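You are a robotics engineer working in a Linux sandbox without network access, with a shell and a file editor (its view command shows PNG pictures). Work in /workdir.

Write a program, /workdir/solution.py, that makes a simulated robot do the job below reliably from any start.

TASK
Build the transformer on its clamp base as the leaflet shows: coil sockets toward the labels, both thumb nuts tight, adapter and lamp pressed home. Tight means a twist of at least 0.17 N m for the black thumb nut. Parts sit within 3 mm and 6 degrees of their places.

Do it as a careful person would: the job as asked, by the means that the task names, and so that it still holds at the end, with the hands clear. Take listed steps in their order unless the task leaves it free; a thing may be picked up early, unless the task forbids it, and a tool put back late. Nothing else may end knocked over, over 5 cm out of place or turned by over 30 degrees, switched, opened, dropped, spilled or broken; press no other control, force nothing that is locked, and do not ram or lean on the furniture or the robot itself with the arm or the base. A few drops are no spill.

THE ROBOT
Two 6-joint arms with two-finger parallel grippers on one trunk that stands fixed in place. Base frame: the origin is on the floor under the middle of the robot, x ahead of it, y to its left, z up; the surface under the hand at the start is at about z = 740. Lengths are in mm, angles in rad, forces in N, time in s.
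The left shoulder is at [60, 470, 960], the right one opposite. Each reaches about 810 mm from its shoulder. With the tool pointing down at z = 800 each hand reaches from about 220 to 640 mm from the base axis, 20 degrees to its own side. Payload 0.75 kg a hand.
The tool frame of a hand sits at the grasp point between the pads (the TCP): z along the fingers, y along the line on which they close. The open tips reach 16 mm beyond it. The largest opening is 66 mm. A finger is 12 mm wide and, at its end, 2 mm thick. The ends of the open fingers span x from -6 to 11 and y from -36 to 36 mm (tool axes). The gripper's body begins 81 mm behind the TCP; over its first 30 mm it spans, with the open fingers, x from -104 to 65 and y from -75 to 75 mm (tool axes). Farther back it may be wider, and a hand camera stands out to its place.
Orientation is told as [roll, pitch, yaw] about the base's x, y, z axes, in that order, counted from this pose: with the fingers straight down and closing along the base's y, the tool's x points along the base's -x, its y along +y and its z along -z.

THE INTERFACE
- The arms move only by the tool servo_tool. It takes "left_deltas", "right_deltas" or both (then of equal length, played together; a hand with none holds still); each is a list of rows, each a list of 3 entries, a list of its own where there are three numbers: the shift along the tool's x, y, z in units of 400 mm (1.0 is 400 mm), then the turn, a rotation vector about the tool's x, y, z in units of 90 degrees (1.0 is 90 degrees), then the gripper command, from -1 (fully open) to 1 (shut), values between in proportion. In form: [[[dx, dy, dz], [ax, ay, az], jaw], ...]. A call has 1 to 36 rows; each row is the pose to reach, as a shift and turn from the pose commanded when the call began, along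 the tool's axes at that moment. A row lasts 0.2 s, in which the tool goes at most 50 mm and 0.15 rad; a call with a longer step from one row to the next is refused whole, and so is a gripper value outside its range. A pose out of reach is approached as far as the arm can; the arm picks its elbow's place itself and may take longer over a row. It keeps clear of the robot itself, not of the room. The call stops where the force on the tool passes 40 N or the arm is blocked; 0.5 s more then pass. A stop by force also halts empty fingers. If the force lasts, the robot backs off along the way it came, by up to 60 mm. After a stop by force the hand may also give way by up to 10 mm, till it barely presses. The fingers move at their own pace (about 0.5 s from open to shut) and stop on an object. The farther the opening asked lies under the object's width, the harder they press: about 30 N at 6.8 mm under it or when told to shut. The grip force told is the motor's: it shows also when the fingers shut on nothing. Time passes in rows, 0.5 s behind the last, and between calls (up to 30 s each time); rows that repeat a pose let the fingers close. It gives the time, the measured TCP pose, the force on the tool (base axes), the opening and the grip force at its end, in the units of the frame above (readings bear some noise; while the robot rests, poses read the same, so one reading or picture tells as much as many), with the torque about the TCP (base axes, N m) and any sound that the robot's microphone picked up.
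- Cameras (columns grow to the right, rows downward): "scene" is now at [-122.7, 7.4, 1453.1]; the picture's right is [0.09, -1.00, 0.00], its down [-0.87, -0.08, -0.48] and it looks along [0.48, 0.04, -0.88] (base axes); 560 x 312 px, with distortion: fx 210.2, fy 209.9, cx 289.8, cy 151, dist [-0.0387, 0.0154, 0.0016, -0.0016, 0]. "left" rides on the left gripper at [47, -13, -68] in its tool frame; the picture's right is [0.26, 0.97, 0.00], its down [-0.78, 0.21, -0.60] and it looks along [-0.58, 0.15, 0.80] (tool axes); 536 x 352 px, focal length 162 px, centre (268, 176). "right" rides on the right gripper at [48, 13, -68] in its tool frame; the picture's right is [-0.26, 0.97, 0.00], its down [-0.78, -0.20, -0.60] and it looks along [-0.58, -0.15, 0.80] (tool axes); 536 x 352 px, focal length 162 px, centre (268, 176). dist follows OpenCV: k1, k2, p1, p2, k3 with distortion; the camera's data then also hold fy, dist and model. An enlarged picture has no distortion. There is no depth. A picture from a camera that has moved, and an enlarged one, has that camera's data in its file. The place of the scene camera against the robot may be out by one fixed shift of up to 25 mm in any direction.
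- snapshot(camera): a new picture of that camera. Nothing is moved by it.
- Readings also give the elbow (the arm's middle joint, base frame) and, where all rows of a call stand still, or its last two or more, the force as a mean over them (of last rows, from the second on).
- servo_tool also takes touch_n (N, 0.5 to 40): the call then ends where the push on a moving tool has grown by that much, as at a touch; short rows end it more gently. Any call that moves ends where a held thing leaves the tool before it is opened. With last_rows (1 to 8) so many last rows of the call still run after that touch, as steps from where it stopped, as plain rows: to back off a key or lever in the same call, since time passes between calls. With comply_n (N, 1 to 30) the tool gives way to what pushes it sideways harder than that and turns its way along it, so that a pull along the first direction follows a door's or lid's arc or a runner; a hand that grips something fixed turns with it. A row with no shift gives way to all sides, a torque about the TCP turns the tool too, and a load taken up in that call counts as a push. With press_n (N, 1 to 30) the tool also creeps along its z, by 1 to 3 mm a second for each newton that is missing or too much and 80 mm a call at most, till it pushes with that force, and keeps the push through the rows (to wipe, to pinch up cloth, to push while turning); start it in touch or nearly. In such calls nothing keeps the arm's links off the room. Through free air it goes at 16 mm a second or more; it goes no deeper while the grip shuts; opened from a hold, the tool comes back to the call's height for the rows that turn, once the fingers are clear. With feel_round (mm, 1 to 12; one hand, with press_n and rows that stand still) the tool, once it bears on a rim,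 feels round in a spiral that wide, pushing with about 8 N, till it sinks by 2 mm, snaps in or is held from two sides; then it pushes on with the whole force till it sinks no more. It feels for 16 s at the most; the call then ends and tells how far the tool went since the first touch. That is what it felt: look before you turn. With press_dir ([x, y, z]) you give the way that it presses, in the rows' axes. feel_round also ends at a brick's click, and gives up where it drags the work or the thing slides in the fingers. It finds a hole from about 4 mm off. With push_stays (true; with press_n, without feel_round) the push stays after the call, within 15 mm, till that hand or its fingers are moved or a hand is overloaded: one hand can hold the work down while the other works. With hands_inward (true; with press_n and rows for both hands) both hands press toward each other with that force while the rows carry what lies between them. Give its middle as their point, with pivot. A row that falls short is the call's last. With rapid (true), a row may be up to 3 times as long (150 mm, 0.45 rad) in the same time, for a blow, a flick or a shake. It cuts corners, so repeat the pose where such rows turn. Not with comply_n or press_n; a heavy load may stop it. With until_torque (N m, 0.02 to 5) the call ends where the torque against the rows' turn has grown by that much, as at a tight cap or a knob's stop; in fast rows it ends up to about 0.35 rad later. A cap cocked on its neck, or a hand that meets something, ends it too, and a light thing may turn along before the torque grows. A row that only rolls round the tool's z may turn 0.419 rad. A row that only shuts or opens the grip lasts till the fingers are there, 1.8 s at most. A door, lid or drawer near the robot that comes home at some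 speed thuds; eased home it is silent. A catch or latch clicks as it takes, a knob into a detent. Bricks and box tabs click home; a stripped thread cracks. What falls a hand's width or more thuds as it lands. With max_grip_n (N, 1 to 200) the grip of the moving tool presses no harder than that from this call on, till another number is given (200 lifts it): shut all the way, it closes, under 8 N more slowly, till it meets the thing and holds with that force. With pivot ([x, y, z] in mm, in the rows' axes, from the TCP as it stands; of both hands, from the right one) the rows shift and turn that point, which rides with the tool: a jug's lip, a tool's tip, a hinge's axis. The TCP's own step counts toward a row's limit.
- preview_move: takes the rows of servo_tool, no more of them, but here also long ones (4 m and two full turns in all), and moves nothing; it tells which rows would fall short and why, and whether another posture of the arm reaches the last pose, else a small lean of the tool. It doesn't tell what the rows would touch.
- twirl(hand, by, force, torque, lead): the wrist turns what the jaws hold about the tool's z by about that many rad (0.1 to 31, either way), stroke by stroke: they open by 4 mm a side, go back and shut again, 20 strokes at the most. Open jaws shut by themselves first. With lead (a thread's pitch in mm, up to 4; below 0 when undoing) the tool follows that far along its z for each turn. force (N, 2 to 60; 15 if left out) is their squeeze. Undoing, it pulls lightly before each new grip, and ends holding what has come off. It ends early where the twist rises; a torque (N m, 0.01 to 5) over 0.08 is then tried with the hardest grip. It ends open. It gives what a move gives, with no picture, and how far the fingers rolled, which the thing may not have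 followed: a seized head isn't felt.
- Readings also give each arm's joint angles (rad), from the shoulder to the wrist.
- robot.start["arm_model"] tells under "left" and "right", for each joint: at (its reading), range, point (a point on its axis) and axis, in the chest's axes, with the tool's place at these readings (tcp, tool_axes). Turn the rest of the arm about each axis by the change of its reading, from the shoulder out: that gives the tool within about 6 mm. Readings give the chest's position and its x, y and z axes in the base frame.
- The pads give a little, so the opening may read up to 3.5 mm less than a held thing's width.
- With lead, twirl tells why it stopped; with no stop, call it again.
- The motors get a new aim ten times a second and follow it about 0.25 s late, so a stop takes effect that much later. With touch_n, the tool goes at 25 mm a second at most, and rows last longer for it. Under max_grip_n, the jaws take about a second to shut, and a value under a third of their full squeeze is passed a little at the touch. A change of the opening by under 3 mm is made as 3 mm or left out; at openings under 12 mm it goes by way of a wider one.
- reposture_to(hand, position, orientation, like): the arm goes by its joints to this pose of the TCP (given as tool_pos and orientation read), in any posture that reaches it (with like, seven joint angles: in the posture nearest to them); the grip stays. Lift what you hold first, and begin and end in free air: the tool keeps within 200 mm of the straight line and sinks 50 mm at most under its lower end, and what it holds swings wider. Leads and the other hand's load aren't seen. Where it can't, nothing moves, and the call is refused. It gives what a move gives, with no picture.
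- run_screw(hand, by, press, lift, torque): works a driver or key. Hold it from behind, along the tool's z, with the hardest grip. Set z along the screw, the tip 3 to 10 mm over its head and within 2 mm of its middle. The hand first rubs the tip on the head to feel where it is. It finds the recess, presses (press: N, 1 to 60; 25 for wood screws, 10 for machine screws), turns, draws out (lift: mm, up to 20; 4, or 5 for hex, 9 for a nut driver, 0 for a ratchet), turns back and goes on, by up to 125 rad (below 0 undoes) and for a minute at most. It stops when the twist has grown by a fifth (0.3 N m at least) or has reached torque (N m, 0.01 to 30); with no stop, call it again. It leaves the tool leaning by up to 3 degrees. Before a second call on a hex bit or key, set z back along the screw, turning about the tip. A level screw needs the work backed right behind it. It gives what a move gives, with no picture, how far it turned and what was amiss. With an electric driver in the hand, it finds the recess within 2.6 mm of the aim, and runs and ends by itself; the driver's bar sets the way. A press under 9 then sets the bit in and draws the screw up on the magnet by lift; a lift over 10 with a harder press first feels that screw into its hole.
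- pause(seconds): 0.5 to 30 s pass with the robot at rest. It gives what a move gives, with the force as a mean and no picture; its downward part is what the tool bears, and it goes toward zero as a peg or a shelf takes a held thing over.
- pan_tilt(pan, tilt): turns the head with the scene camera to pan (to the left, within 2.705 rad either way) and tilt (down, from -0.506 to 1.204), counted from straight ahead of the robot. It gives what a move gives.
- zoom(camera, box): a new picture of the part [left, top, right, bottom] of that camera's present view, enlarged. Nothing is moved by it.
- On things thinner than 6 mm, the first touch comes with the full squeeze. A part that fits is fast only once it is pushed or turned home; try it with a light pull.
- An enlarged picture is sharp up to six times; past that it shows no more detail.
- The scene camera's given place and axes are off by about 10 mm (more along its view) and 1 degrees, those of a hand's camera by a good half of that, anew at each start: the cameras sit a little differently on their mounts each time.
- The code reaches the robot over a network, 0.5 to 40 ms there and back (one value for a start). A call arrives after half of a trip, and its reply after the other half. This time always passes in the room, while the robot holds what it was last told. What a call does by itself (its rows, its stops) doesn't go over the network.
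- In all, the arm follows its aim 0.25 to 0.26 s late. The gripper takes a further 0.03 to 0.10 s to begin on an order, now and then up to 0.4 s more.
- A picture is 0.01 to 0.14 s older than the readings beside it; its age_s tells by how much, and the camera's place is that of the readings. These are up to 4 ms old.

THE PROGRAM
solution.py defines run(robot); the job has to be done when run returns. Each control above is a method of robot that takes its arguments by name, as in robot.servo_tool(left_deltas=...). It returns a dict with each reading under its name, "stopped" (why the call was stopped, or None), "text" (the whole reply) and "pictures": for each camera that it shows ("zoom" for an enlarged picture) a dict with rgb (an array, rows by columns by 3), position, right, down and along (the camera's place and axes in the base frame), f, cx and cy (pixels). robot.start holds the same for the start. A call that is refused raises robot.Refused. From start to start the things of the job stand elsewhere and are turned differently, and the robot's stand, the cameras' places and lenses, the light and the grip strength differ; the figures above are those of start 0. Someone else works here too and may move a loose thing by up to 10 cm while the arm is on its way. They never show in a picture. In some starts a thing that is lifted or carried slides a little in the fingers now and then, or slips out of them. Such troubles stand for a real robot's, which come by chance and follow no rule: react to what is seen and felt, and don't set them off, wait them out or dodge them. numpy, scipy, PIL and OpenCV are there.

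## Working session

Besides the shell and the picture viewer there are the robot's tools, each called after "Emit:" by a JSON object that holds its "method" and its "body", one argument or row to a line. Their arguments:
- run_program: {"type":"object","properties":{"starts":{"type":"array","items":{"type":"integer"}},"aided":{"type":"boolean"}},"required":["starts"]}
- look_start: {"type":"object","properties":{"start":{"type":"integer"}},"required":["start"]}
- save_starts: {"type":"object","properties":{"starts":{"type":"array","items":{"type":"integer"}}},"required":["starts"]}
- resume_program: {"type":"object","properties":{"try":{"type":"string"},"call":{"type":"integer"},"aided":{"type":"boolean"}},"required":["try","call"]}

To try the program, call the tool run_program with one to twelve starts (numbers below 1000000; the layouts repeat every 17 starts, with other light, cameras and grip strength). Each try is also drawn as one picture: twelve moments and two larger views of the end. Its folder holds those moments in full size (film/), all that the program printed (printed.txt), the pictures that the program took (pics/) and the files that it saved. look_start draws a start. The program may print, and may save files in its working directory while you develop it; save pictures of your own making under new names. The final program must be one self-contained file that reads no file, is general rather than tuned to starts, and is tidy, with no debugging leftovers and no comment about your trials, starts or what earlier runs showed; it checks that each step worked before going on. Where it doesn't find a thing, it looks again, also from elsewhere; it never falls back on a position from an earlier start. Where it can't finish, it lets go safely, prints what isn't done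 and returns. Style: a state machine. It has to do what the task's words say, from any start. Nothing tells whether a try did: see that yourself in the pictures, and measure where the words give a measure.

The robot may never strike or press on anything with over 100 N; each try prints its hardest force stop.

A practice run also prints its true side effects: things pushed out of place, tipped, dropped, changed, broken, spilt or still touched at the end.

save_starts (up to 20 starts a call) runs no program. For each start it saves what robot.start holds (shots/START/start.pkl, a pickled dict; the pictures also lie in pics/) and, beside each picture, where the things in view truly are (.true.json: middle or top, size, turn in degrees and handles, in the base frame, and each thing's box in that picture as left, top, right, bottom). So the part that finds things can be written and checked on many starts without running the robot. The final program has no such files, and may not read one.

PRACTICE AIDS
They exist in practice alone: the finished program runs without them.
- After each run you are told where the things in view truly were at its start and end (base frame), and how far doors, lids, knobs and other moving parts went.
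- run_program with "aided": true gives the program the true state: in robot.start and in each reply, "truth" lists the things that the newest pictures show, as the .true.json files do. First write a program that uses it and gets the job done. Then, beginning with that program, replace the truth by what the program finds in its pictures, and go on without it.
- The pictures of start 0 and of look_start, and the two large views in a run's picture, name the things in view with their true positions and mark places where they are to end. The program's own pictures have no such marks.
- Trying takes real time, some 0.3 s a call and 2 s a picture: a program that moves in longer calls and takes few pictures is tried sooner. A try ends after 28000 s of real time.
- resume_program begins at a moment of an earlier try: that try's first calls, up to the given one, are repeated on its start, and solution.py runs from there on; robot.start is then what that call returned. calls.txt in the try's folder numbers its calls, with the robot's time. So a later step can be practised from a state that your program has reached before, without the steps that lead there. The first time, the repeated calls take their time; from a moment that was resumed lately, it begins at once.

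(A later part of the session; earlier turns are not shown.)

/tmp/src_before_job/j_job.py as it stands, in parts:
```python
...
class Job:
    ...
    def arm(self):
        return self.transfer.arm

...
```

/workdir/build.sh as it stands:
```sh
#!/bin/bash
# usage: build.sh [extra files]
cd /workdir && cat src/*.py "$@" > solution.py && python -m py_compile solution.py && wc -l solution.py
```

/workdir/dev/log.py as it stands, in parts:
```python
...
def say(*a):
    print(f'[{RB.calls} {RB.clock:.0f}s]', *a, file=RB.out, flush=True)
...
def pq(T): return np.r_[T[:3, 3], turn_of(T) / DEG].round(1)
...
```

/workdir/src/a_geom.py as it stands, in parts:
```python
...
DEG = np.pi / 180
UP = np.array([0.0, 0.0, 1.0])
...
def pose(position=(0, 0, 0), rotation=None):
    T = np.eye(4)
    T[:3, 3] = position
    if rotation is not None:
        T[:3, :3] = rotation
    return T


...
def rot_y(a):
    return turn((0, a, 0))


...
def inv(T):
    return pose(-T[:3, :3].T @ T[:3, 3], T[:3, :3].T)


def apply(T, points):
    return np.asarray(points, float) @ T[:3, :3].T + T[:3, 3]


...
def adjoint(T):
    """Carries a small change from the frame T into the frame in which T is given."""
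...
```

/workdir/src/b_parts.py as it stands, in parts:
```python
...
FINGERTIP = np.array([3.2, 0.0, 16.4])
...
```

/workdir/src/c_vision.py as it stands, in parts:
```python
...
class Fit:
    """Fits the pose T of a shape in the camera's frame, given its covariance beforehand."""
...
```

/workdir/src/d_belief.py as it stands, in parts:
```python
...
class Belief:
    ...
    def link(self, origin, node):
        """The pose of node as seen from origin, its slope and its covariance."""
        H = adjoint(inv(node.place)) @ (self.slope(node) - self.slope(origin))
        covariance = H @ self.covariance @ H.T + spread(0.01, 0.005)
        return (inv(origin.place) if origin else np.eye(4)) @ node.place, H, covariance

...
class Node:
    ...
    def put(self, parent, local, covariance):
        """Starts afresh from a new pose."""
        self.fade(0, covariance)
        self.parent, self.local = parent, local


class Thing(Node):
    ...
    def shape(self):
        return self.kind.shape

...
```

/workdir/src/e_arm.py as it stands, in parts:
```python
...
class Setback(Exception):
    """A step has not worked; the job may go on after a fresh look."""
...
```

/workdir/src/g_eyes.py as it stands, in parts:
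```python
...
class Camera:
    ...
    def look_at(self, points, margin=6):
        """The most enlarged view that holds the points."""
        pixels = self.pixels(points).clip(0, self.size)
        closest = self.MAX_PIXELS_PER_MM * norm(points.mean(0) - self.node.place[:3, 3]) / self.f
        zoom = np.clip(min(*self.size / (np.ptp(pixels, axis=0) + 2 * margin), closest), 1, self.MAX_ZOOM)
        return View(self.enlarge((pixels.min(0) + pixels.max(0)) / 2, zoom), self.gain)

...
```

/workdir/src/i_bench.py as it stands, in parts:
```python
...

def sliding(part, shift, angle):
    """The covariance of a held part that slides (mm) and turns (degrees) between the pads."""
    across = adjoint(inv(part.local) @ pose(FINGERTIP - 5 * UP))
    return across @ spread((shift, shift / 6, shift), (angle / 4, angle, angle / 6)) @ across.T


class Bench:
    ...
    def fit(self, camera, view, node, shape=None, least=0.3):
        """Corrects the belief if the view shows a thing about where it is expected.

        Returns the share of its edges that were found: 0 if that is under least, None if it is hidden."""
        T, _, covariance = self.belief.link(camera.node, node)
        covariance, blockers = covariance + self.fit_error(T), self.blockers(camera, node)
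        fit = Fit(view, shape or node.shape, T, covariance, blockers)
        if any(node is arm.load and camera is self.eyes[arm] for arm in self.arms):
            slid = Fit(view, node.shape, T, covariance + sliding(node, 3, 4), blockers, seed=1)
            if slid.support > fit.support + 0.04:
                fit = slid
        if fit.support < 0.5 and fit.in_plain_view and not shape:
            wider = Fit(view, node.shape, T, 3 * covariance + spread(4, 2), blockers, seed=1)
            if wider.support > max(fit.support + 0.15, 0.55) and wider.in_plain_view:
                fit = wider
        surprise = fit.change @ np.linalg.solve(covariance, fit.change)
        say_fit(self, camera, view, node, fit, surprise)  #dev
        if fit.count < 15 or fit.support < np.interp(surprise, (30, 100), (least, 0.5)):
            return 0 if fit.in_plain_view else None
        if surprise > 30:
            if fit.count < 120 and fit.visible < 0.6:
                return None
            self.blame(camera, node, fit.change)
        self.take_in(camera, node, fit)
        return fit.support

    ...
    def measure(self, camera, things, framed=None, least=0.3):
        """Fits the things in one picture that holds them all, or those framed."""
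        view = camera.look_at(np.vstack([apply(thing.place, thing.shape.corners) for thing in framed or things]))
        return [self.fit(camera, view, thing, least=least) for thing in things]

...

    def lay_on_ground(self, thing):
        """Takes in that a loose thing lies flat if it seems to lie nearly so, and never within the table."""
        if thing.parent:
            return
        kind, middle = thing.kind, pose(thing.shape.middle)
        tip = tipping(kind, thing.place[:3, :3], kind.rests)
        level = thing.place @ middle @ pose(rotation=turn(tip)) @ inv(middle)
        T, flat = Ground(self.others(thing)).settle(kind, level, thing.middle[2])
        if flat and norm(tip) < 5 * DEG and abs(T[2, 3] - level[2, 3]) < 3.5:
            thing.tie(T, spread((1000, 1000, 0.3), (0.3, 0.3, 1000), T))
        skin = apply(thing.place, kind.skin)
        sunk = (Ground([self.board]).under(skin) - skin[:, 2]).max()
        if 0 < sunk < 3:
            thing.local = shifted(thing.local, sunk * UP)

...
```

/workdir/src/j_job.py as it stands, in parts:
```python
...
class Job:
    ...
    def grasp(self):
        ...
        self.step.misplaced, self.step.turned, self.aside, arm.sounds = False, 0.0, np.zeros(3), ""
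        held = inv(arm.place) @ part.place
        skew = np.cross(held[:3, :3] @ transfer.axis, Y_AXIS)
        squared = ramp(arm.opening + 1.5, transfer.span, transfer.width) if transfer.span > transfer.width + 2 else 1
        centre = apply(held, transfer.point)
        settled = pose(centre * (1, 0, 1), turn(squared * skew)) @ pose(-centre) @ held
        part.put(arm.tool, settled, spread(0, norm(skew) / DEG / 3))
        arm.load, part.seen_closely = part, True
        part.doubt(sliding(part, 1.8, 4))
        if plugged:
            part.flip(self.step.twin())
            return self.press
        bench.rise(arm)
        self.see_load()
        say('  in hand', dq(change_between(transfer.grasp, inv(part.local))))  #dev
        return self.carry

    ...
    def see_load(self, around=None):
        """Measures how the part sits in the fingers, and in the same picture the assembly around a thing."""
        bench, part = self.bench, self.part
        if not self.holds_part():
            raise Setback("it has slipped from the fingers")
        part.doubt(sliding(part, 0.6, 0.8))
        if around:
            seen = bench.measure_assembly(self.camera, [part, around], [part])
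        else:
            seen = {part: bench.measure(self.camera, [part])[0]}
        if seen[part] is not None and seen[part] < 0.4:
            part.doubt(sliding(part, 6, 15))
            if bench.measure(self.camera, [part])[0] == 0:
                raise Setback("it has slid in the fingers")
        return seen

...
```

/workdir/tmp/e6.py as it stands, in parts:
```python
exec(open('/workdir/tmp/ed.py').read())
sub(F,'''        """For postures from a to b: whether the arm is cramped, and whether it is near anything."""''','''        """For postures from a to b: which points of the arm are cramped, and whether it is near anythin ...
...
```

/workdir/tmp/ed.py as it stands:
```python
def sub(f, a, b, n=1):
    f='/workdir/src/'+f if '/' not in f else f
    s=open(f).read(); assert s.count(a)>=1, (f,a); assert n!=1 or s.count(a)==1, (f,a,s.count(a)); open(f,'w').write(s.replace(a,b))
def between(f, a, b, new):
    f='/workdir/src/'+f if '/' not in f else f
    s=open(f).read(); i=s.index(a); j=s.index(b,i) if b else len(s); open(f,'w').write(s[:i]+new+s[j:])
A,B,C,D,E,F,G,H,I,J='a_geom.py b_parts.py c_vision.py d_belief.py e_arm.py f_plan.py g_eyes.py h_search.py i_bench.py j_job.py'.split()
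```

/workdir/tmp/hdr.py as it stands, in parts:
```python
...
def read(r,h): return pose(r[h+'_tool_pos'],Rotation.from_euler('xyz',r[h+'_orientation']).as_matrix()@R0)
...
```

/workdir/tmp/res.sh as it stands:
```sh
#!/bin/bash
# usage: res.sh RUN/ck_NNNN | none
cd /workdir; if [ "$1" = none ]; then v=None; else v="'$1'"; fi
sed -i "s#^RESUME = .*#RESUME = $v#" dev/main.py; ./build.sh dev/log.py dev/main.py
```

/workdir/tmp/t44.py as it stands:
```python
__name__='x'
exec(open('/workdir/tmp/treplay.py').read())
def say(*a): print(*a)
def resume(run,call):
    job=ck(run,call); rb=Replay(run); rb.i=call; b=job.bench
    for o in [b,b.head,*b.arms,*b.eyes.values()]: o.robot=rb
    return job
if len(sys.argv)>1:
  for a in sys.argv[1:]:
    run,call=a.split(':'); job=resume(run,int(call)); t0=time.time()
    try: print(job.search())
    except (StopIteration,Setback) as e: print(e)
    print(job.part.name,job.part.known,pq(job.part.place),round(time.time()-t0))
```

View /workdir/tmp/a.png

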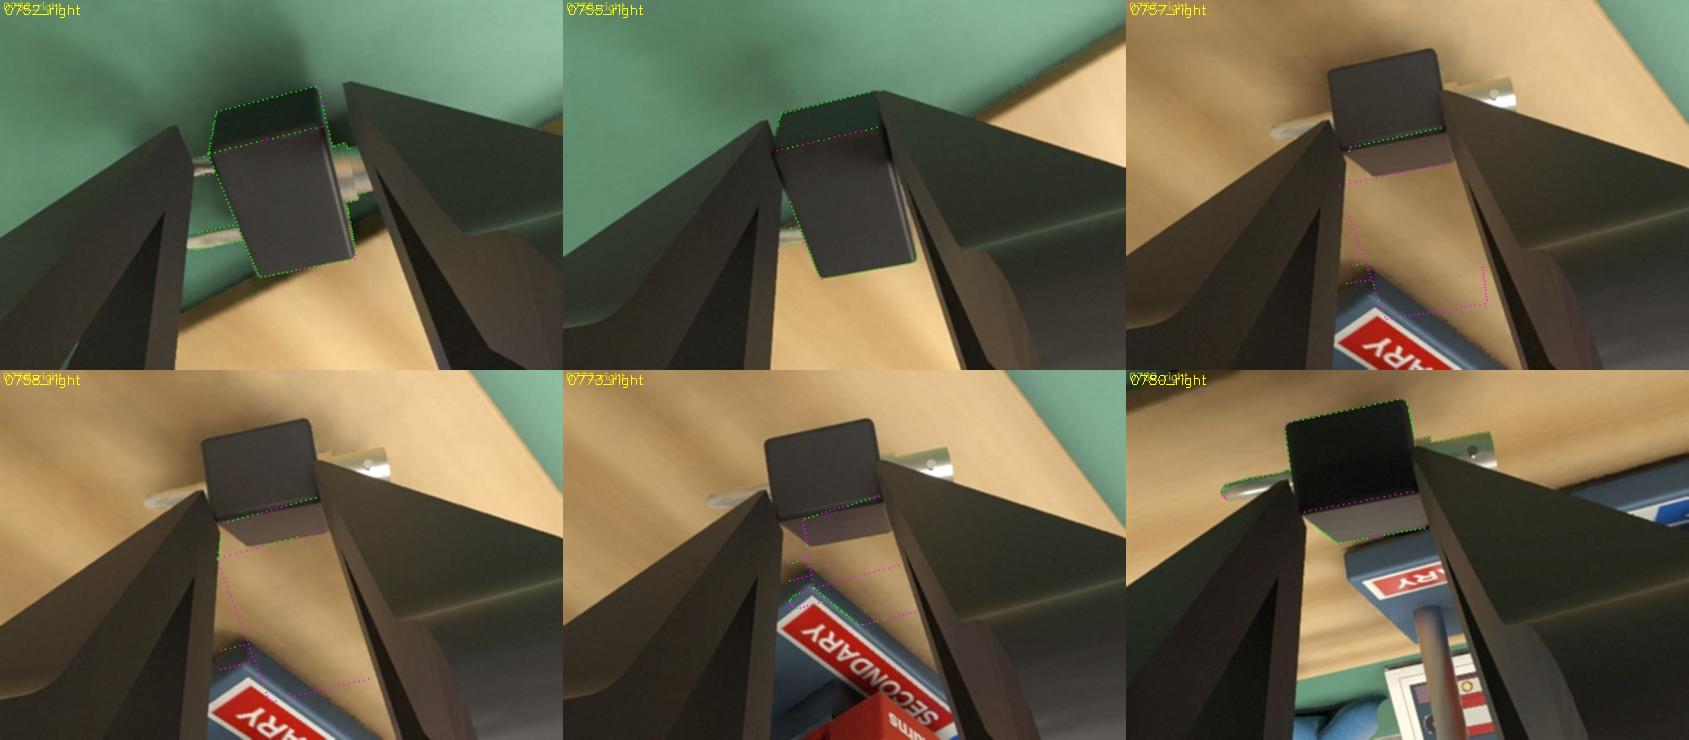

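```bash
cd /workdir && cat src/d_belief.py src/g_eyes.py; cat tmp/treplay.py | head -40; grep -c "slid in the fingers" runs/05*/printed.txt runs/04[0-9]*/printed.txt | grep -v ":0"
```

```text
# ---------------------------------------------------------------------------
# What the robot believes: a tree of poses under one Kalman filter
# ---------------------------------------------------------------------------

class Belief:
    """The joint covariance of all the nodes."""

    def __init__(self):
        self.nodes, self.covariance = [], np.zeros((0, 0))

    def add(self, node, covariance):
        self.nodes.append(node)
        self.covariance = np.pad(self.covariance, (0, 6))
        self.covariance[-6:, -6:] = covariance
        return slice(len(self.covariance) - 6, len(self.covariance))

    def slope(self, node):
        """How a node's pose, in world axes, follows the filter's state."""
        J = np.zeros((6, len(self.covariance)))
        while node:
            J[:, node.slot] = node.slope()
            node = node.parent
        return J

    def link(self, origin, node):
        """The pose of node as seen from origin, its slope and its covariance."""
        H = adjoint(inv(node.place)) @ (self.slope(node) - self.slope(origin))
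        covariance = H @ self.covariance @ H.T + spread(0.01, 0.005)
        return (inv(origin.place) if origin else np.eye(4)) @ node.place, H, covariance

    def correct(self, H, information, pull, floor):
        """Takes in a fit; floor is the error that no number of edge points removes."""
        soften = np.linalg.inv(np.eye(6) + information @ floor)
        information, pull = soften @ information, soften @ pull
        cross = self.covariance @ H.T
        gain = cross @ np.linalg.inv(np.eye(6) + information @ H @ cross)
        self.covariance -= gain @ information @ cross.T
        self.covariance = (self.covariance + self.covariance.T) / 2
        change = gain @ pull
        for node in self.nodes:
            node.shift(change[node.slot])


class Node:
    """A pose, given in the frame of its parent."""

    def __init__(self, belief, parent, local, covariance):
        self.belief, self.parent, self.local = belief, parent, local
        self.slot = belief.add(self, covariance)

    @property
    def place(self):
        return self.parent.place @ self.local if self.parent else self.local

    def slope(self):
        return adjoint(self.place)

    def shift(self, change):
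        self.move_axes(nudge(np.eye(4), change))

    def flip(self, R):
        self.move_axes(pose(rotation=R))

    def move_axes(self, T):
        """Moves the node by T; its doubt stays the same as seen from its parent."""
        A, P = adjoint(inv(T)), self.belief.covariance
        self.local = self.local @ T
        P[self.slot] = A @ P[self.slot]
        P[:, self.slot] = P[:, self.slot] @ A.T

    def doubt(self, covariance):
        self.belief.covariance[self.slot, self.slot] += covariance

    def fade(self, kept, covariance):
        """Lets the node's pose relax toward its parent's, and renews its scatter."""
        self.local = nudge(np.eye(4), kept * change_between(np.eye(4), self.local))
        self.belief.covariance[self.slot] *= kept
        self.belief.covariance[:, self.slot] *= kept
        self.doubt((1 - kept ** 2) * covariance)

    def hang_on(self, parent):
        """Changes the parent and keeps the place."""
        self.local, H, _ = self.belief.link(parent, self)
        self.parent = parent
        P = self.belief.covariance
        P[self.slot] = H @ P
        P[:, self.slot] = P @ H.T

    def tie(self, local, covariance):
        """Takes in that the node can only be near a certain pose in its parent's frame."""
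        firmness = np.linalg.inv(covariance)
        H = self.belief.link(self.parent, self)[1]
        self.belief.correct(H, firmness, firmness @ change_between(self.local, local), np.zeros((6, 6)))

    def put(self, parent, local, covariance):
        """Starts afresh from a new pose."""
        self.fade(0, covariance)
        self.parent, self.local = parent, local


class Thing(Node):
    """An object on the table. It hangs on a hand while it is held, and on its holder once it is built in."""

    def __init__(self, belief, name, kind):
        super().__init__(belief, None, np.eye(4), spread(1, 1))
        self.name, self.kind, self.known, self.seen_closely = name, kind, False, False
        self.haunts = []  # (node, pose on it, covariance): places where it may stand but could not have fallen to rest

    @property
    def shape(self):
        return self.kind.shape

    @property
    def root(self):
        """The lowest of the things that it is built on."""
        return self.parent.root if isinstance(self.parent, Thing) else self

    @property
    def middle(self):
        return apply(self.place, self.shape.middle)


# ---------------------------------------------------------------------------
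# Cameras
# ---------------------------------------------------------------------------

class Camera:
    """One camera; its node tells where it is believed to be."""

    MAX_ZOOM, MAX_PIXELS_PER_MM = 6.0, 4.5

    def __init__(self, robot, name, node):
        picture = robot.start["pictures"][name]
        self.robot, self.name, self.node, self.f = robot, name, node, picture["f"]
        self.size = np.array(picture["rgb"].shape[1::-1], float)
        self.matrix = np.array([(self.f, 0, picture["cx"]), (0, self.f, picture["cy"]), (0, 0, 1)], float)
        self.distortion = np.array(picture.get("dist", np.zeros(5)), float)
        self.gain = np.ones(3)
        self.balance(picture["rgb"])

    def balance(self, rgb):
        """Sets the colour gains from the green mat in a picture."""
        colours = cv2.blur(rgb, (3, 3)).reshape(-1, 3)
        r, g, b = colours.T.astype(float)
        mat = (g > 1.15 * r) & (g > 1.15 * b) & (g > 45)
        if mat.sum() > 1000:
            self.gain = MAT_RGB / np.median(colours[mat], 0)

    def pixels(self, points):
        seen = apply(inv(self.node.place), points)
        seen[:, 2] = np.maximum(seen[:, 2], 0.3 * np.abs(seen[:, :2]).max(1))
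        return cv2.projectPoints(seen, np.zeros(3), np.zeros(3), self.matrix, self.distortion)[0][:, 0]

    def enlarge(self, middle, zoom):
        half = self.size / zoom / 2
        middle = np.clip(middle, half, self.size - half)
        area = np.r_[middle - half, middle + half].clip(0, np.tile(self.size, 2))
        return self.robot.zoom(camera=self.name, box=area.tolist())["pictures"]["zoom"]

    def look_at(self, points, margin=6):
        """The most enlarged view that holds the points."""
        pixels = self.pixels(points).clip(0, self.size)
        closest = self.MAX_PIXELS_PER_MM * norm(points.mean(0) - self.node.place[:3, 3]) / self.f
        zoom = np.clip(min(*self.size / (np.ptp(pixels, axis=0) + 2 * margin), closest), 1, self.MAX_ZOOM)
        return View(self.enlarge((pixels.min(0) + pixels.max(0)) / 2, zoom), self.gain)

    def panorama(self, points, f):
        """One view of the points with focal length f, put together from several pictures."""
        pixels, zoom = self.pixels(points).clip(0, self.size), min(f / self.f, self.MAX_ZOOM)
        tile = self.size / zoom
        low, high = pixels.min(0) + tile / 2, pixels.max(0) - tile / 2
        counts = np.ceil(np.maximum(high - low, 0) / (0.92 * tile)).astype(int) + 1
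        tiles = [self.enlarge(middle, zoom) for middle in itertools.product(*map(np.linspace, low, high, counts))]
        corners = np.array([((0, 0), self.size) - np.array([t["cx"], t["cy"]]) for t in tiles])
        corners *= f / np.array([t["f"] for t in tiles])[:, None, None]
        centre = -corners.min((0, 1))
        size = np.ceil(corners.max((0, 1)) + centre).astype(int)
        rgb = np.zeros((size[1], size[0], 3), np.uint8)
        for t in tiles:
            scale = f / t["f"]
            shift = centre - 0.5 - scale * (np.array([t["cx"], t["cy"]]) - 0.5)
            cv2.warpAffine(t["rgb"], np.c_[scale * np.eye(2), shift], tuple(size), rgb,
                           cv2.INTER_LINEAR, cv2.BORDER_TRANSPARENT)
        return View(dict(tiles[0], rgb=rgb, f=f, cx=centre[0], cy=centre[1]), self.gain)
exec(open('/workdir/tmp/lib2.py').read())
def say_fit(s,camera,view,node,f,m):
    if VERB: print('   fit',camera.name[0],getattr(node,'name','fingers'),f'n{f.count:.0f} s{f.support:.2f} m{m:.0f}',dq(f.change))
VERB=0
class Replay:
    class Refused(Exception): pass
    def __init__(s,run):
        s.run=run; s.log=load(run); s.i=0; d=rundir(run)
        s.start=dict(s.log[0][2]); s.start['pictures']={c:dict(p,rgb=cv2.imread(sorted(glob.glob(f'{d}/pics/*_{c}.png'))[0])[...,::-1]) for c,p in s.start['pictures'].items()}
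    def __getattr__(s,n):
        def f(**k):
            s.i+=1; name,kk,r,_=s.log[s.i]
            if name!=n: raise StopIteration(f'diverged at {s.i} {name} {n}')
            r=dict(r)
            if n=='zoom': r['pictures']={'zoom':picture(s.run,s.i)}
            if n=='snapshot': r['pictures']={c:dict(p,rgb=np.zeros((9,9,3),np.uint8)) for c,p in r['pictures'].items()}
            return r
        return f
if __name__=='__main__':
  for run in sys.argv[1:]:
    rb=Replay(run); job=Job(rb)
    try: job.start(); job.search()
    except StopIteration as e: print(e)
    b=job.bench; t=[t['centre'] for t in rb.log[0][2]['truth'] if t['name']=='clamp base'][0]
    print(run,'base error',(b.base.place[:2,3]-t[:2]).round(1),'sd',np.sqrt(np.diag(b.belief.link(None,b.base)[2]))[:2].round(1))
    for a in b.arms: print('  ',a.side,'root',dq(change_between(pose(SHOULDERS[a.side]),a.root.place)),'joints',(a.joints.offsets/DEG).round(1),'cam',dq(change_between(a.CAMERAS[a.side],a.camera.local)))
runs/057_start131/printed.txt:4
```

```bash
cd /workdir && grep -n "sliding(" src/*.py && cat > tmp/e7.py <<'EOF'
exec(open('/workdir/tmp/ed.py').read())
sub(I,'''def sliding(part, shift, angle):
    """The covariance of a held part that slides (mm) and turns (degrees) between the pads."""
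    across = adjoint(inv(part.local) @ pose(FINGERTIP - 5 * UP))
''','''PADS = pose(FINGERTIP - 5 * UP)


def sliding(held, shift, angle):
    """The covariance of a part, held at a pose in the tool's frame, that slides (mm) and turns (degrees)."""
    across = adjoint(inv(held) @ PADS)
''')
sub(I,"sliding(node, 3, 4)","sliding(node.local, 3, 4)")
sub(I,'''    def lay_on_ground(self, thing):''','''    def find_load(self, arm):
        """Searches for a held part that has slid or swung round between the pads; returns whether it is seen."""
        camera, part, angles = self.eyes[arm], arm.load, np.arange(-120, 121, 20)
        swings = [PADS @ pose(rotation=rot_y(angle * DEG)) @ inv(PADS) @ part.local for angle in angles]
        view = camera.look_at(np.vstack([apply(arm.place @ held, part.shape.corners) for held in swings]))
        blockers, doubt = self.blockers(camera, part), self.belief.link(camera.node, part)[2]
        fits = [Fit(view, part.shape, inv(arm.camera.local) @ held, doubt + sliding(held, 5, 10), blockers)
                for held in swings]
        ratings = [fit.support * (fit.count > 25) for fit in fits]
        say('   swings', np.round(ratings, 2))  #dev
        if max(ratings) > max(ratings[len(angles) // 2] + 0.1, 0.5):
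            part.put(arm.tool, swings[np.argmax(ratings)], doubt)
        part.doubt(sliding(part.local, 6, 15))
        return self.fit(camera, view, part) != 0

    def lay_on_ground(self, thing):''')
sub(J,"sliding(part, 1.8, 4)","sliding(part.local, 1.8, 4)")
sub(J,"sliding(part, 0.6, 0.8)","sliding(part.local, 0.6, 0.8)")
sub(J,'''        if seen[part] is not None and seen[part] < 0.4:
            part.doubt(sliding(part, 6, 15))
            if bench.measure(self.camera, [part])[0] == 0:
                raise Setback("it has slid in the fingers")
''','''        if seen[part] is not None and seen[part] < 0.4 and not bench.find_load(self.arm):
            raise Setback("it has slid in the fingers")
''')
EOF
python tmp/e7.py; tmp/res.sh none > /dev/null; grep -n "sliding(" src/*.py; cat dev/log.py | head -70
```

```text
src/i_bench.py:7:def sliding(part, shift, angle):
src/i_bench.py:113:            slid = Fit(view, node.shape, T, covariance + sliding(node, 3, 4), blockers, seed=1)
src/j_job.py:309:        part.doubt(sliding(part, 1.8, 4))
src/j_job.py:326:        part.doubt(sliding(part, 0.6, 0.8))
src/j_job.py:332:            part.doubt(sliding(part, 6, 15))
src/i_bench.py:10:def sliding(held, shift, angle):
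src/i_bench.py:116:            slid = Fit(view, node.shape, T, covariance + sliding(node.local, 3, 4), blockers, seed=1)
src/i_bench.py:170:        fits = [Fit(view, part.shape, inv(arm.camera.local) @ held, doubt + sliding(held, 5, 10), blockers)
src/i_bench.py:176:        part.doubt(sliding(part.local, 6, 15))
src/j_job.py:309:        part.doubt(sliding(part.local, 1.8, 4))
src/j_job.py:326:        part.doubt(sliding(part.local, 0.6, 0.8))


# ---- dev only ----
import pickle, time, os, traceback, sys, glob
np.set_printoptions(precision=2, suppress=True, linewidth=200)
KIND_NAMES = {id(v): k for k, v in list(globals().items()) if isinstance(v, Kind)}
class Log:
    def __init__(s, robot):
        s.r = robot; s.start = robot.start; s.Refused = robot.Refused; s.log = [('start', {}, s.slim(robot.start), 0)]; s.tag = None
        s.truth = {}; s.clock = 0; s.take(robot.start); s.offset = 0; s.out = open('trace.txt', 'w'); s.t0 = time.time()
    def take(s, r):
        s.clock = r.get('clock', s.clock)
        if r.get('truth'):
            s.last_truth = r['truth']
            for n in {t['name'] for t in r['truth']}: s.truth[n] = [t for t in r['truth'] if t['name'] == n]
    def slim(s, r):
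        r = dict(r); r['pictures'] = {c: {k: v for k, v in p.items() if k != 'rgb'} for c, p in r.get('pictures', {}).items()}; return r
    def __getattr__(s, n):
        if n in ('last_truth',): raise AttributeError(n)
        def f(**k):
            t = time.time(); r = getattr(s.r, n)(**k); s.log.append((n, dict(k, tag=s.tag), s.slim(r), time.time() - t)); s.take(r); return r
        return f
    @property
    def calls(s): return len(s.log) - 1 + s.offset
    def save(s): pickle.dump(s.log, open('log.pkl', 'wb')); s.out.flush()
RB = None
def say(*a):
    print(f'[{RB.calls} {RB.clock:.0f}s]', *a, file=RB.out, flush=True)
def checkpoint(obj, name):
    class P(pickle.Pickler):
        def persistent_id(self, o):
            if o is RB: return 'robot'
            if isinstance(o, Kind): return 'g:' + KIND_NAMES[id(o)]
            if isinstance(o, type) and globals().get(o.__name__) is o: return 'g:' + o.__name__
            if isinstance(o, (View, Space)): return 'none'
    P(open(f'ck_{RB.calls:04d}_{name}.pkl', 'wb'), 2).dump(obj)
def restore(path):
    class U(pickle.Unpickler):
        def persistent_load(self, i): return RB if i == 'robot' else None if i == 'none' else globals()[i[2:]]
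    RB.offset = int(os.path.basename(path).split('_')[1]); return U(open(path, 'rb')).load()
def pq(T): return np.r_[T[:3, 3], turn_of(T) / DEG].round(1)
def dq(c): return np.r_[c[:3], c[3:] / DEG].round(1)
def overlay(view, fits, name):
    im = np.clip(view.rgb, 0, 255).astype(np.uint8)[..., ::-1]
    k = 1.5 if im.shape[1] < 700 else 1
    im = cv2.resize(cv2.LUT(im, (255 * (np.arange(256) / 255) ** .8).astype(np.uint8)), None, fx=k, fy=k, interpolation=cv2.INTER_CUBIC)
    for f in fits:
        if not hasattr(f, 'edge'): continue
        for p, w in zip(view.project(apply(f.T, f.edge.local)), f.weight):
            x, y = ((p + .5) * k - .5).round().astype(int)
            cv2.rectangle(im, (x, y), (x + 1, y + 1), (0, 255, 0) if w > .5 else (255, 0, 255), -1)
    cv2.putText(im, name, (4, 14), 0, 0.5, (0, 255, 255), 1)
    os.makedirs('fits', exist_ok=True); cv2.imwrite(f'fits/{name}.jpg', im, [cv2.IMWRITE_JPEG_QUALITY, 88])
def say_fit(s, camera, view, node, f, m):
    if not hasattr(view, 'fits'): view.fits = []; view.name = f'{RB.calls:04d}_{camera.name}'
    bl = [(next((KIND_NAMES[id(k)] for k in globals().values() if isinstance(k, Kind) and k.shape is sh), None) or ('HAND_BODY' if sh is HAND_BODY else 'LIMB' if sh is LIMB else 2 * float(sh.corners[0, 1] * -1 - .33)), T, m) for sh, T, m in f.blockers]
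    if hasattr(node, 'kind') and view.size[0] < 700:
        os.makedirs('fits', exist_ok=True); pickle.dump(dict(call=RB.calls - RB.offset, cam=camera.name, gain=camera.gain, kind=KIND_NAMES[id(node.kind)], T=f.expected, cov=f.covariance, blockers=bl, found=f.T, support=f.support, held=isinstance(node.parent, Node) and not isinstance(node.parent, Thing)), open(f'fits/{view.name}_{len(view.fits)}.pkl', 'wb'))
    view.fits.append(f); overlay(view, view.fits, view.name)
    c = f.change; R = node.place[:3, :3]
    ok = f.count >= 15 and f.support >= (0.3 if m < 30 else 0.5)
    say(f'   fit {camera.name[0]} {getattr(node, "name", "fingers")}', ('ok' if m < 30 else 'JUMP') if ok else 'NO' if f.in_plain_view else 'hid', f'n{f.count:.0f} s{f.support:.2f} v{f.visible:.2f} m{m:.0f}', dq(np.r_[R @ c[:3], R @ c[3:]]))
def begin(robot):
    global RB
    RB = Log(robot); return RB
```

```bash
cd /workdir && cat > tmp/t82.py <<'EOF'
import sys
sys.argv=sys.argv[:1]
exec(open('/workdir/tmp/t44.py').read())
run='057_start131'
job=resume(run,737); b=job.bench
state=job.choose
try:
    while state:
        print(state.__name__, b.robot.i); state=state()
except (StopIteration,Setback) as e: print(e)
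print(pq(job.part.local))
EOF
python tmp/t82.py; tmp/res.sh 057_start131/ck_0737
```

```text
choose 737
adapter right at [ 378.7 -267.   748.5   57.9  -84.5  -84.5] grasp [13.3 17.9  0.  90.  -0.  -0. ] rest [349.7 -59.8 757.5  52.4 -90.7 -90.7]
approach 737
   locate right adapter False 1.49 [ 378.9 -266.8  748.5   58.1  -84.3  -84.1] 0.69
grasp 744
  off [  0.6  -0.4 -19.9  -0.2  -0.5  -0.1]
  off [  1.3   0.2 -15.9  -0.3   0.1  -0.1]
  off [-0.9 -0.4 -0.3  0.1  0.1  0. ]
  width 20.9 22 33.4
  in hand [-1.3  0.2 -1.6  0.8  2.7 -0.3]
carry 755
set_down 755
   swings [0.   0.17 0.21 0.12 0.   0.   0.14 0.71 0.7  0.71 0.71 0.32 0.17]
carry 758
set_down 758
diverged at 760 reposture_to zoom
[ -4.4  -0.1  33.2 -85.8  34.   38.3]
2853 solution.py
```

Emit:
{"method": "resume_program", "body": {
  "try": "057_start131",
  "call": 737,
  "aided": true
}}

```text
start 131: the program ran to its end; ended at 1052 s after 215 calls; force stops 0; side effects: none; picture: runs/058_start131/film.png
truly, at the start (base frame, mm): horseshoe core middle [471.0, 265.0, 784.0], turned -94.0 degrees; iron yoke middle [375.0, 265.0, 759.0], turned -90.0 degrees; clamp bar middle [522.0, 265.0, 764.0], turned -90.0 degrees; blue coil middle [433.0, -180.0, 771.0], turned -90.0 degrees; red coil middle [474.0, -95.0, 771.0], turned -91.0 degrees; black thumb nut middle [632.0, -120.0, 747.0], turned -166.0 degrees; black thumb nut middle [345.0, -170.0, 756.0], turned 90.0 degrees; coax adapter middle [382.0, -263.0, 748.0], turned -110.0 degrees; white lamp module middle [592.0, -173.0, 748.0], turned 177.0 degrees; clamp base middle [445.0, 70.0, 813.0], turned -90.0 degrees; transformer kit board middle [435.0, 70.0, 754.0], turned -90.0 degrees
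truly, at the end (base frame, mm): horseshoe core middle [445.0, 69.0, 798.0], turned 90.0 degrees; iron yoke middle [446.0, 68.0, 843.0], turned -90.0 degrees; clamp bar middle [446.0, 69.0, 858.0], turned -90.0 degrees; blue coil middle [432.0, 105.0, 805.0], turned -91.0 degrees; red coil middle [432.0, 33.0, 805.0], turned -90.0 degrees; black thumb nut middle [445.0, 151.0, 871.0], turned -130.0 degrees; black thumb nut middle [445.0, -13.0, 871.0], turned -93.0 degrees; coax adapter middle [408.0, 105.0, 815.0], turned 89.0 degrees; white lamp module middle [408.0, 33.0, 817.0], turned 90.0 degrees; orange resistor module middle [528.0, 598.0, 767.0], turned -90.0 degrees; brown resistor module middle [529.0, 643.0, 767.0], turned -90.0 degrees; link module middle [579.0, 598.0, 767.0], turned -90.0 degrees; transistor module middle [529.0, 688.0, 767.0], turned -90.0 degrees
adapter: the right arm was stopped: stopped in row 7 (right hand): the held thing left the tool; the commanded pose is now the measured one
lamp: it does not go down
The transformer is built.
```

```bash
cd /workdir && grep -v "  fit " runs/058_start131/trace.txt | cut -c1-190 | head -120
```

```text
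[737 824s] == choose (0)
[737 824s] adapter right at [ 378.7 -267.   748.5   57.9  -84.5  -84.5] grasp [13.3 17.9  0.  90.  -0.  -0. ] rest [349.7 -59.8 757.5  52.4 -90.7 -90.7]
[737 824s] == approach (1)
[744 830s]    locate right adapter False 1.54 [ 379.  -267.1  748.5   58.1  -84.4  -84.2] 0.7
[744 830s] == grasp (12)
[748 833s]   off [  0.7  -0.9 -19.8  -0.3  -0.5  -0. ]
[750 835s]   off [  1.8   0.2 -15.9  -0.2  -0.1  -0.2]
[752 836s]   off [ 1.6  1.3  1.7 -0.4  0.5 -0.2]
[754 838s]   width 20.8 22 33.3
[756 840s]   in hand [ 1.7 -0.1  0.4 -0.3  2.3  0.6]
[756 840s] == carry (33)
[756 840s] == set_down (33)
[757 843s] SETBACK adapter the right arm was stopped: stopped in row 7 (right hand): the held thing left the tool; the commanded pose is now the measured one
[757 843s] == recover (38)
[759 845s] == search (40)
[769 849s]    locate scene adapter False 1.24 [ 379.7 -179.7  757.5   52.4  -90.7  -90.7] 0.66
[769 849s] == check (50)
[769 849s] == choose (50)
[769 849s] adapter right at [ 379.7 -180.   757.5   53.7  -89.3  -89.4] grasp [  0.   10.2  -1.9  74.8 -74.8  65.6] rest [349.7 -59.8 757.5  52.4 -90.7 -90.7]
[769 849s] == approach (50)
[772 857s] == grasp (63)
[776 860s]   off [ -3.3   1.9 -20.3  -0.3  -0.2  -0.2]
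[778 861s]   off [ -2.1  -0.6 -16.2  -0.1  -0.1  -0. ]
[780 862s]   off [ 0.1 -0.8  0.4 -0.1 -0.  -0.1]
[781 864s]   width 32.8 34 33.0
[783 866s]   in hand [-0.1 -0.1  0.7 -0.1  0.2 -0.5]
[783 866s] == carry (80)
[783 866s] == set_down (80)
[791 874s] == choose (96)
[791 874s] adapter left at [350.  -60.1 757.5  52.2 -90.7 -90.8] grasp [   0.    10.7    8.7  105.7 -105.7   35.9] rest False
[791 874s] == approach (96)
[795 886s] == grasp (107)
[799 888s]   off [-15.5   0.7 -12.1   0.4   0.1   0.2]
[801 890s]   off [-10.2   0.2  -9.7   0.2  -0.1  -0.1]
[803 891s]   off [ 0.4 -0.7 -0.4 -0.   0.2 -0. ]
[804 892s]   width 32.8 34 33.2
[806 894s]   in hand [ 0.5  0.1  0.  -0.2  0.2  0.1]
[806 894s] == carry (120)
[806 894s] == align (120)
[810 902s]   off seat [ 0.2 -2.  30.  -0.1 -0.5  0.3] F [-0.1, -3.0, 4.3] T[-1. -2. 29.] y180 t1
[813 904s]   off seat [-0.2  0.9 23.6 -0.  -0.1 -0.3] F [-6.2, 9.0, 3.4] T[-1.  0. 23.] y179 t1
[816 906s]   off seat [-0.5  1.3 21.4  0.1 -0.1 -0. ] F [-3.3, 7.4, 3.0] T[-1.  0. 20.] y179 t1
[819 907s]   off seat [-1.  -1.9 16.5 -0.   0.1 -0.3] F [1.8, -2.1, 3.5] T[-1. -2. 15.] y179 t1
[819 907s] == insert (152)
[822 909s]   off seat [ 0.3  0.3 10.8  0.2 -0.2 -0.2] F [-6.3, 9.4, 6.5] T[ 0.  0. 10.] y180 t1
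[825 911s]   off seat [ 0.3  0.5  6.3  0.2 -0.2 -0.1] F [-6.6, 9.2, 7.0] T[1. 0. 5.] y180 t1
[825 911s] == press (164)
[827 913s]   push 10 [1.2, 1.5, 13.4] None T[0. 0. 3.] y180 t1
[829 913s]   off seat [-0.   0.5  4.6  0.  -0.1  0.1] F [1.2, 1.5, 13.4] T[0. 0. 3.] y180 t1
[831 915s]   push 16 [4.7, -6.6, 19.2] None T[0. 0. 3.] y180 t1
[833 915s]   off seat [-0.1  0.5  4.2 -0.  -0.2  0.1] F [4.7, -6.6, 19.2] T[0. 0. 3.] y180 t1
[835 917s]   push 22 [6.2, -6.8, 21.6] snap T[ 0. -2. -1.] y180 t2
[835 917s] == release (185)
[838 920s]   released [-0.9 -0.5 -0.4  0.2  0.6  0.2] T[ 0. -0. -1.] y180 t1
[838 920s] == check (191)
[842 929s]   check adapter 0.71 [-0.8 -0.   0.1  1.2  0.5 -0.3] T[ 0. -0. -1.] y180 t1
[842 929s] == choose (201)
[842 929s] lamp right at [ 591.4 -181.6  748.5    5.   125.1  124.8] grasp [  -9.8   15.9    0.   -22.9 -114.9  114.9] rest [ 349.4 -118.4  757.5   89.    15.7   15.7]
[842 929s] == approach (202)
[849 942s]    locate right lamp False 1.54 [ 590.8 -181.8  748.5    4.4  125.4  125. ] 0.65
[849 942s] == grasp (220)
[853 946s]   off [  7.1   0.  -16.6   0.    0.6  -0. ]
[855 948s]   off [  6.8  -0.1 -15.1   0.1   0.2   0.2]
[857 949s]   off [ 0.4 -0.1 -0.2 -0.   0.3  0.1]
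[858 950s]   width 20.8 22 32.5
[860 952s]   in hand [ 2.  -0.1  0.5 -0.4 -2.9 -0.4]
[860 952s] == carry (243)
[860 952s] == set_down (243)
[869 966s] == choose (271)
[869 966s] lamp right at [ 349.1 -118.1  757.6   89.1   15.5   15.8] grasp [   0.    10.7    8.7  105.7 -105.7   35.9] rest False
[869 966s] == approach (271)
[872 974s] == grasp (281)
[876 976s]   off [-14.1  -0.5 -11.9  -0.3  -0.2  -0.2]
[878 978s]   off [-12.8  -1.4 -10.3   0.3   0.2   0. ]
[880 979s]   off [ 0.8  1.6  0.8 -0.4  0.2 -0.1]
[881 980s]   width 32.8 34 33.0
[883 982s]   in hand [ 1.6 -0.3  0.1  0.3  0.4  0.1]
[883 982s] == carry (295)
[883 982s] == align (295)
[886 988s]   off seat [ 0.2  1.5 31.   0.4  0.6 -0.4] F [1.7, 3.3, 3.2] T[ 2.  2. 31.] y179 t2
[889 990s]   off seat [-2.7 -0.4 25.2  0.3  0.6  0.4] F [-2.1, -5.1, 3.1] T[-2. -0. 26.] y180 t1
[892 992s]   off seat [ 0.5 -0.2 19.6 -0.1  0.2 -0.3] F [-4.4, -8.1, 2.2] T[ 2.  0. 20.] y179 t1
[895 993s]   off seat [ 1.1  0.5 16.1  0.1 -0.1 -0.1] F [-6.8, -16.7, 2.3] T[ 2.  0. 16.] y179 t0
[895 993s] == insert (327)
[898 995s]   off seat [-1.6  0.1 12.2  0.1  0.3  0.5] F [-5.6, -13.7, 3.6] T[-1.  0. 12.] y180 t1
[901 997s]   off seat [-1.8  0.1 12.1  0.4  0.3  0.5] F [-9.2, -20.5, 8.1] T[-2.  0. 12.] y180 t1
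[901 997s] SETBACK lamp it does not go down
[901 997s] == recover (342)
[905 999s] == carry (348)
[905 999s] == align (348)
[908 1001s]   off seat [-1.  -0.2 30.7 -0.1  0.3  0.3] F [7.0, 20.1, -4.0] T[ 0. -0. 31.] y180 t0
[911 1003s]   off seat [ 1.2  0.8 22.6  0.1 -0.1 -0.1] F [-7.1, -16.9, 2.5] T[ 1.  2. 23.] y179 t0
[914 1004s]   off seat [-0.4 -0.1 19.8  0.1  0.2 -0.2] F [-2.7, -7.6, 1.5] T[ 0.  0. 20.] y179 t0
[917 1006s]   off seat [-0.3 -0.3 16.9 -0.1 -0.   0.2] F [0.5, 4.8, 2.4] T[ 0.  0. 17.] y180 t0
[917 1006s] == insert (371)
[920 1008s]   off seat [ 0.5  0.  10.6 -0.1 -0.4 -0.1] F [-3.5, -4.9, 4.8] T[ 1.  0. 11.] y179 t0
[923 1010s]   off seat [-0.3  0.   9.1  0.1 -0.  -0.3] F [-3.7, -1.6, 8.5] T[0. 0. 9.] y179 t0
[923 1010s] == press (385)
[925 1012s]   push 10 [5.6, 11.4, 13.9] None T[1. 0. 4.] y180 t0
[927 1012s]   off seat [ 0.1  0.1  3.1 -0.  -0.2  0.2] F [5.6, 11.4, 13.9] T[1. 0. 4.] y180 t0
[929 1014s]   push 16 [1.2, 1.8, 17.4] None T[ 1. -0.  3.] y180 t0
[931 1014s]   off seat [ 0.2  0.1  3.   0.  -0.3  0.2] F [1.2, 1.8, 17.4] T[ 1. -0.  3.] y180 t0
[933 1016s]   push 22 [3.9, 5.9, 22.6] None T[ 1. -0.  3.] y180 t0
[935 1016s]   off seat [ 0.2 -0.   2.7 -0.  -0.4  0.2] F [3.9, 5.9, 22.6] T[ 1. -0.  3.] y180 t0
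[937 1019s]   push 28 [4.8, 6.0, 22.8] snap T[ 1. -2. -2.] y180 t3
[937 1019s] == release (417)
[940 1022s]   released [ 1.2 -0.9 -1.1  0.8 -0.7  0.9] T[ 1. -0. -1.] y180 t2
[940 1022s] == check (423)
[944 1030s]   check lamp 0.72 [ 1.2 -1.2 -0.6  2.1 -0.4  0.6] T[ 1. -0. -1.] y180 t2
[944 1030s] == choose (436)
[944 1030s] == settle (436)
[950 1046s]   settled [-4.8, 5.8, 8.4]
[951 1048s] == finish (462)
[952 1052s] == report (469)
```

```bash
cd /workdir && tmp/res.sh none
```

```text
2853 solution.py
```

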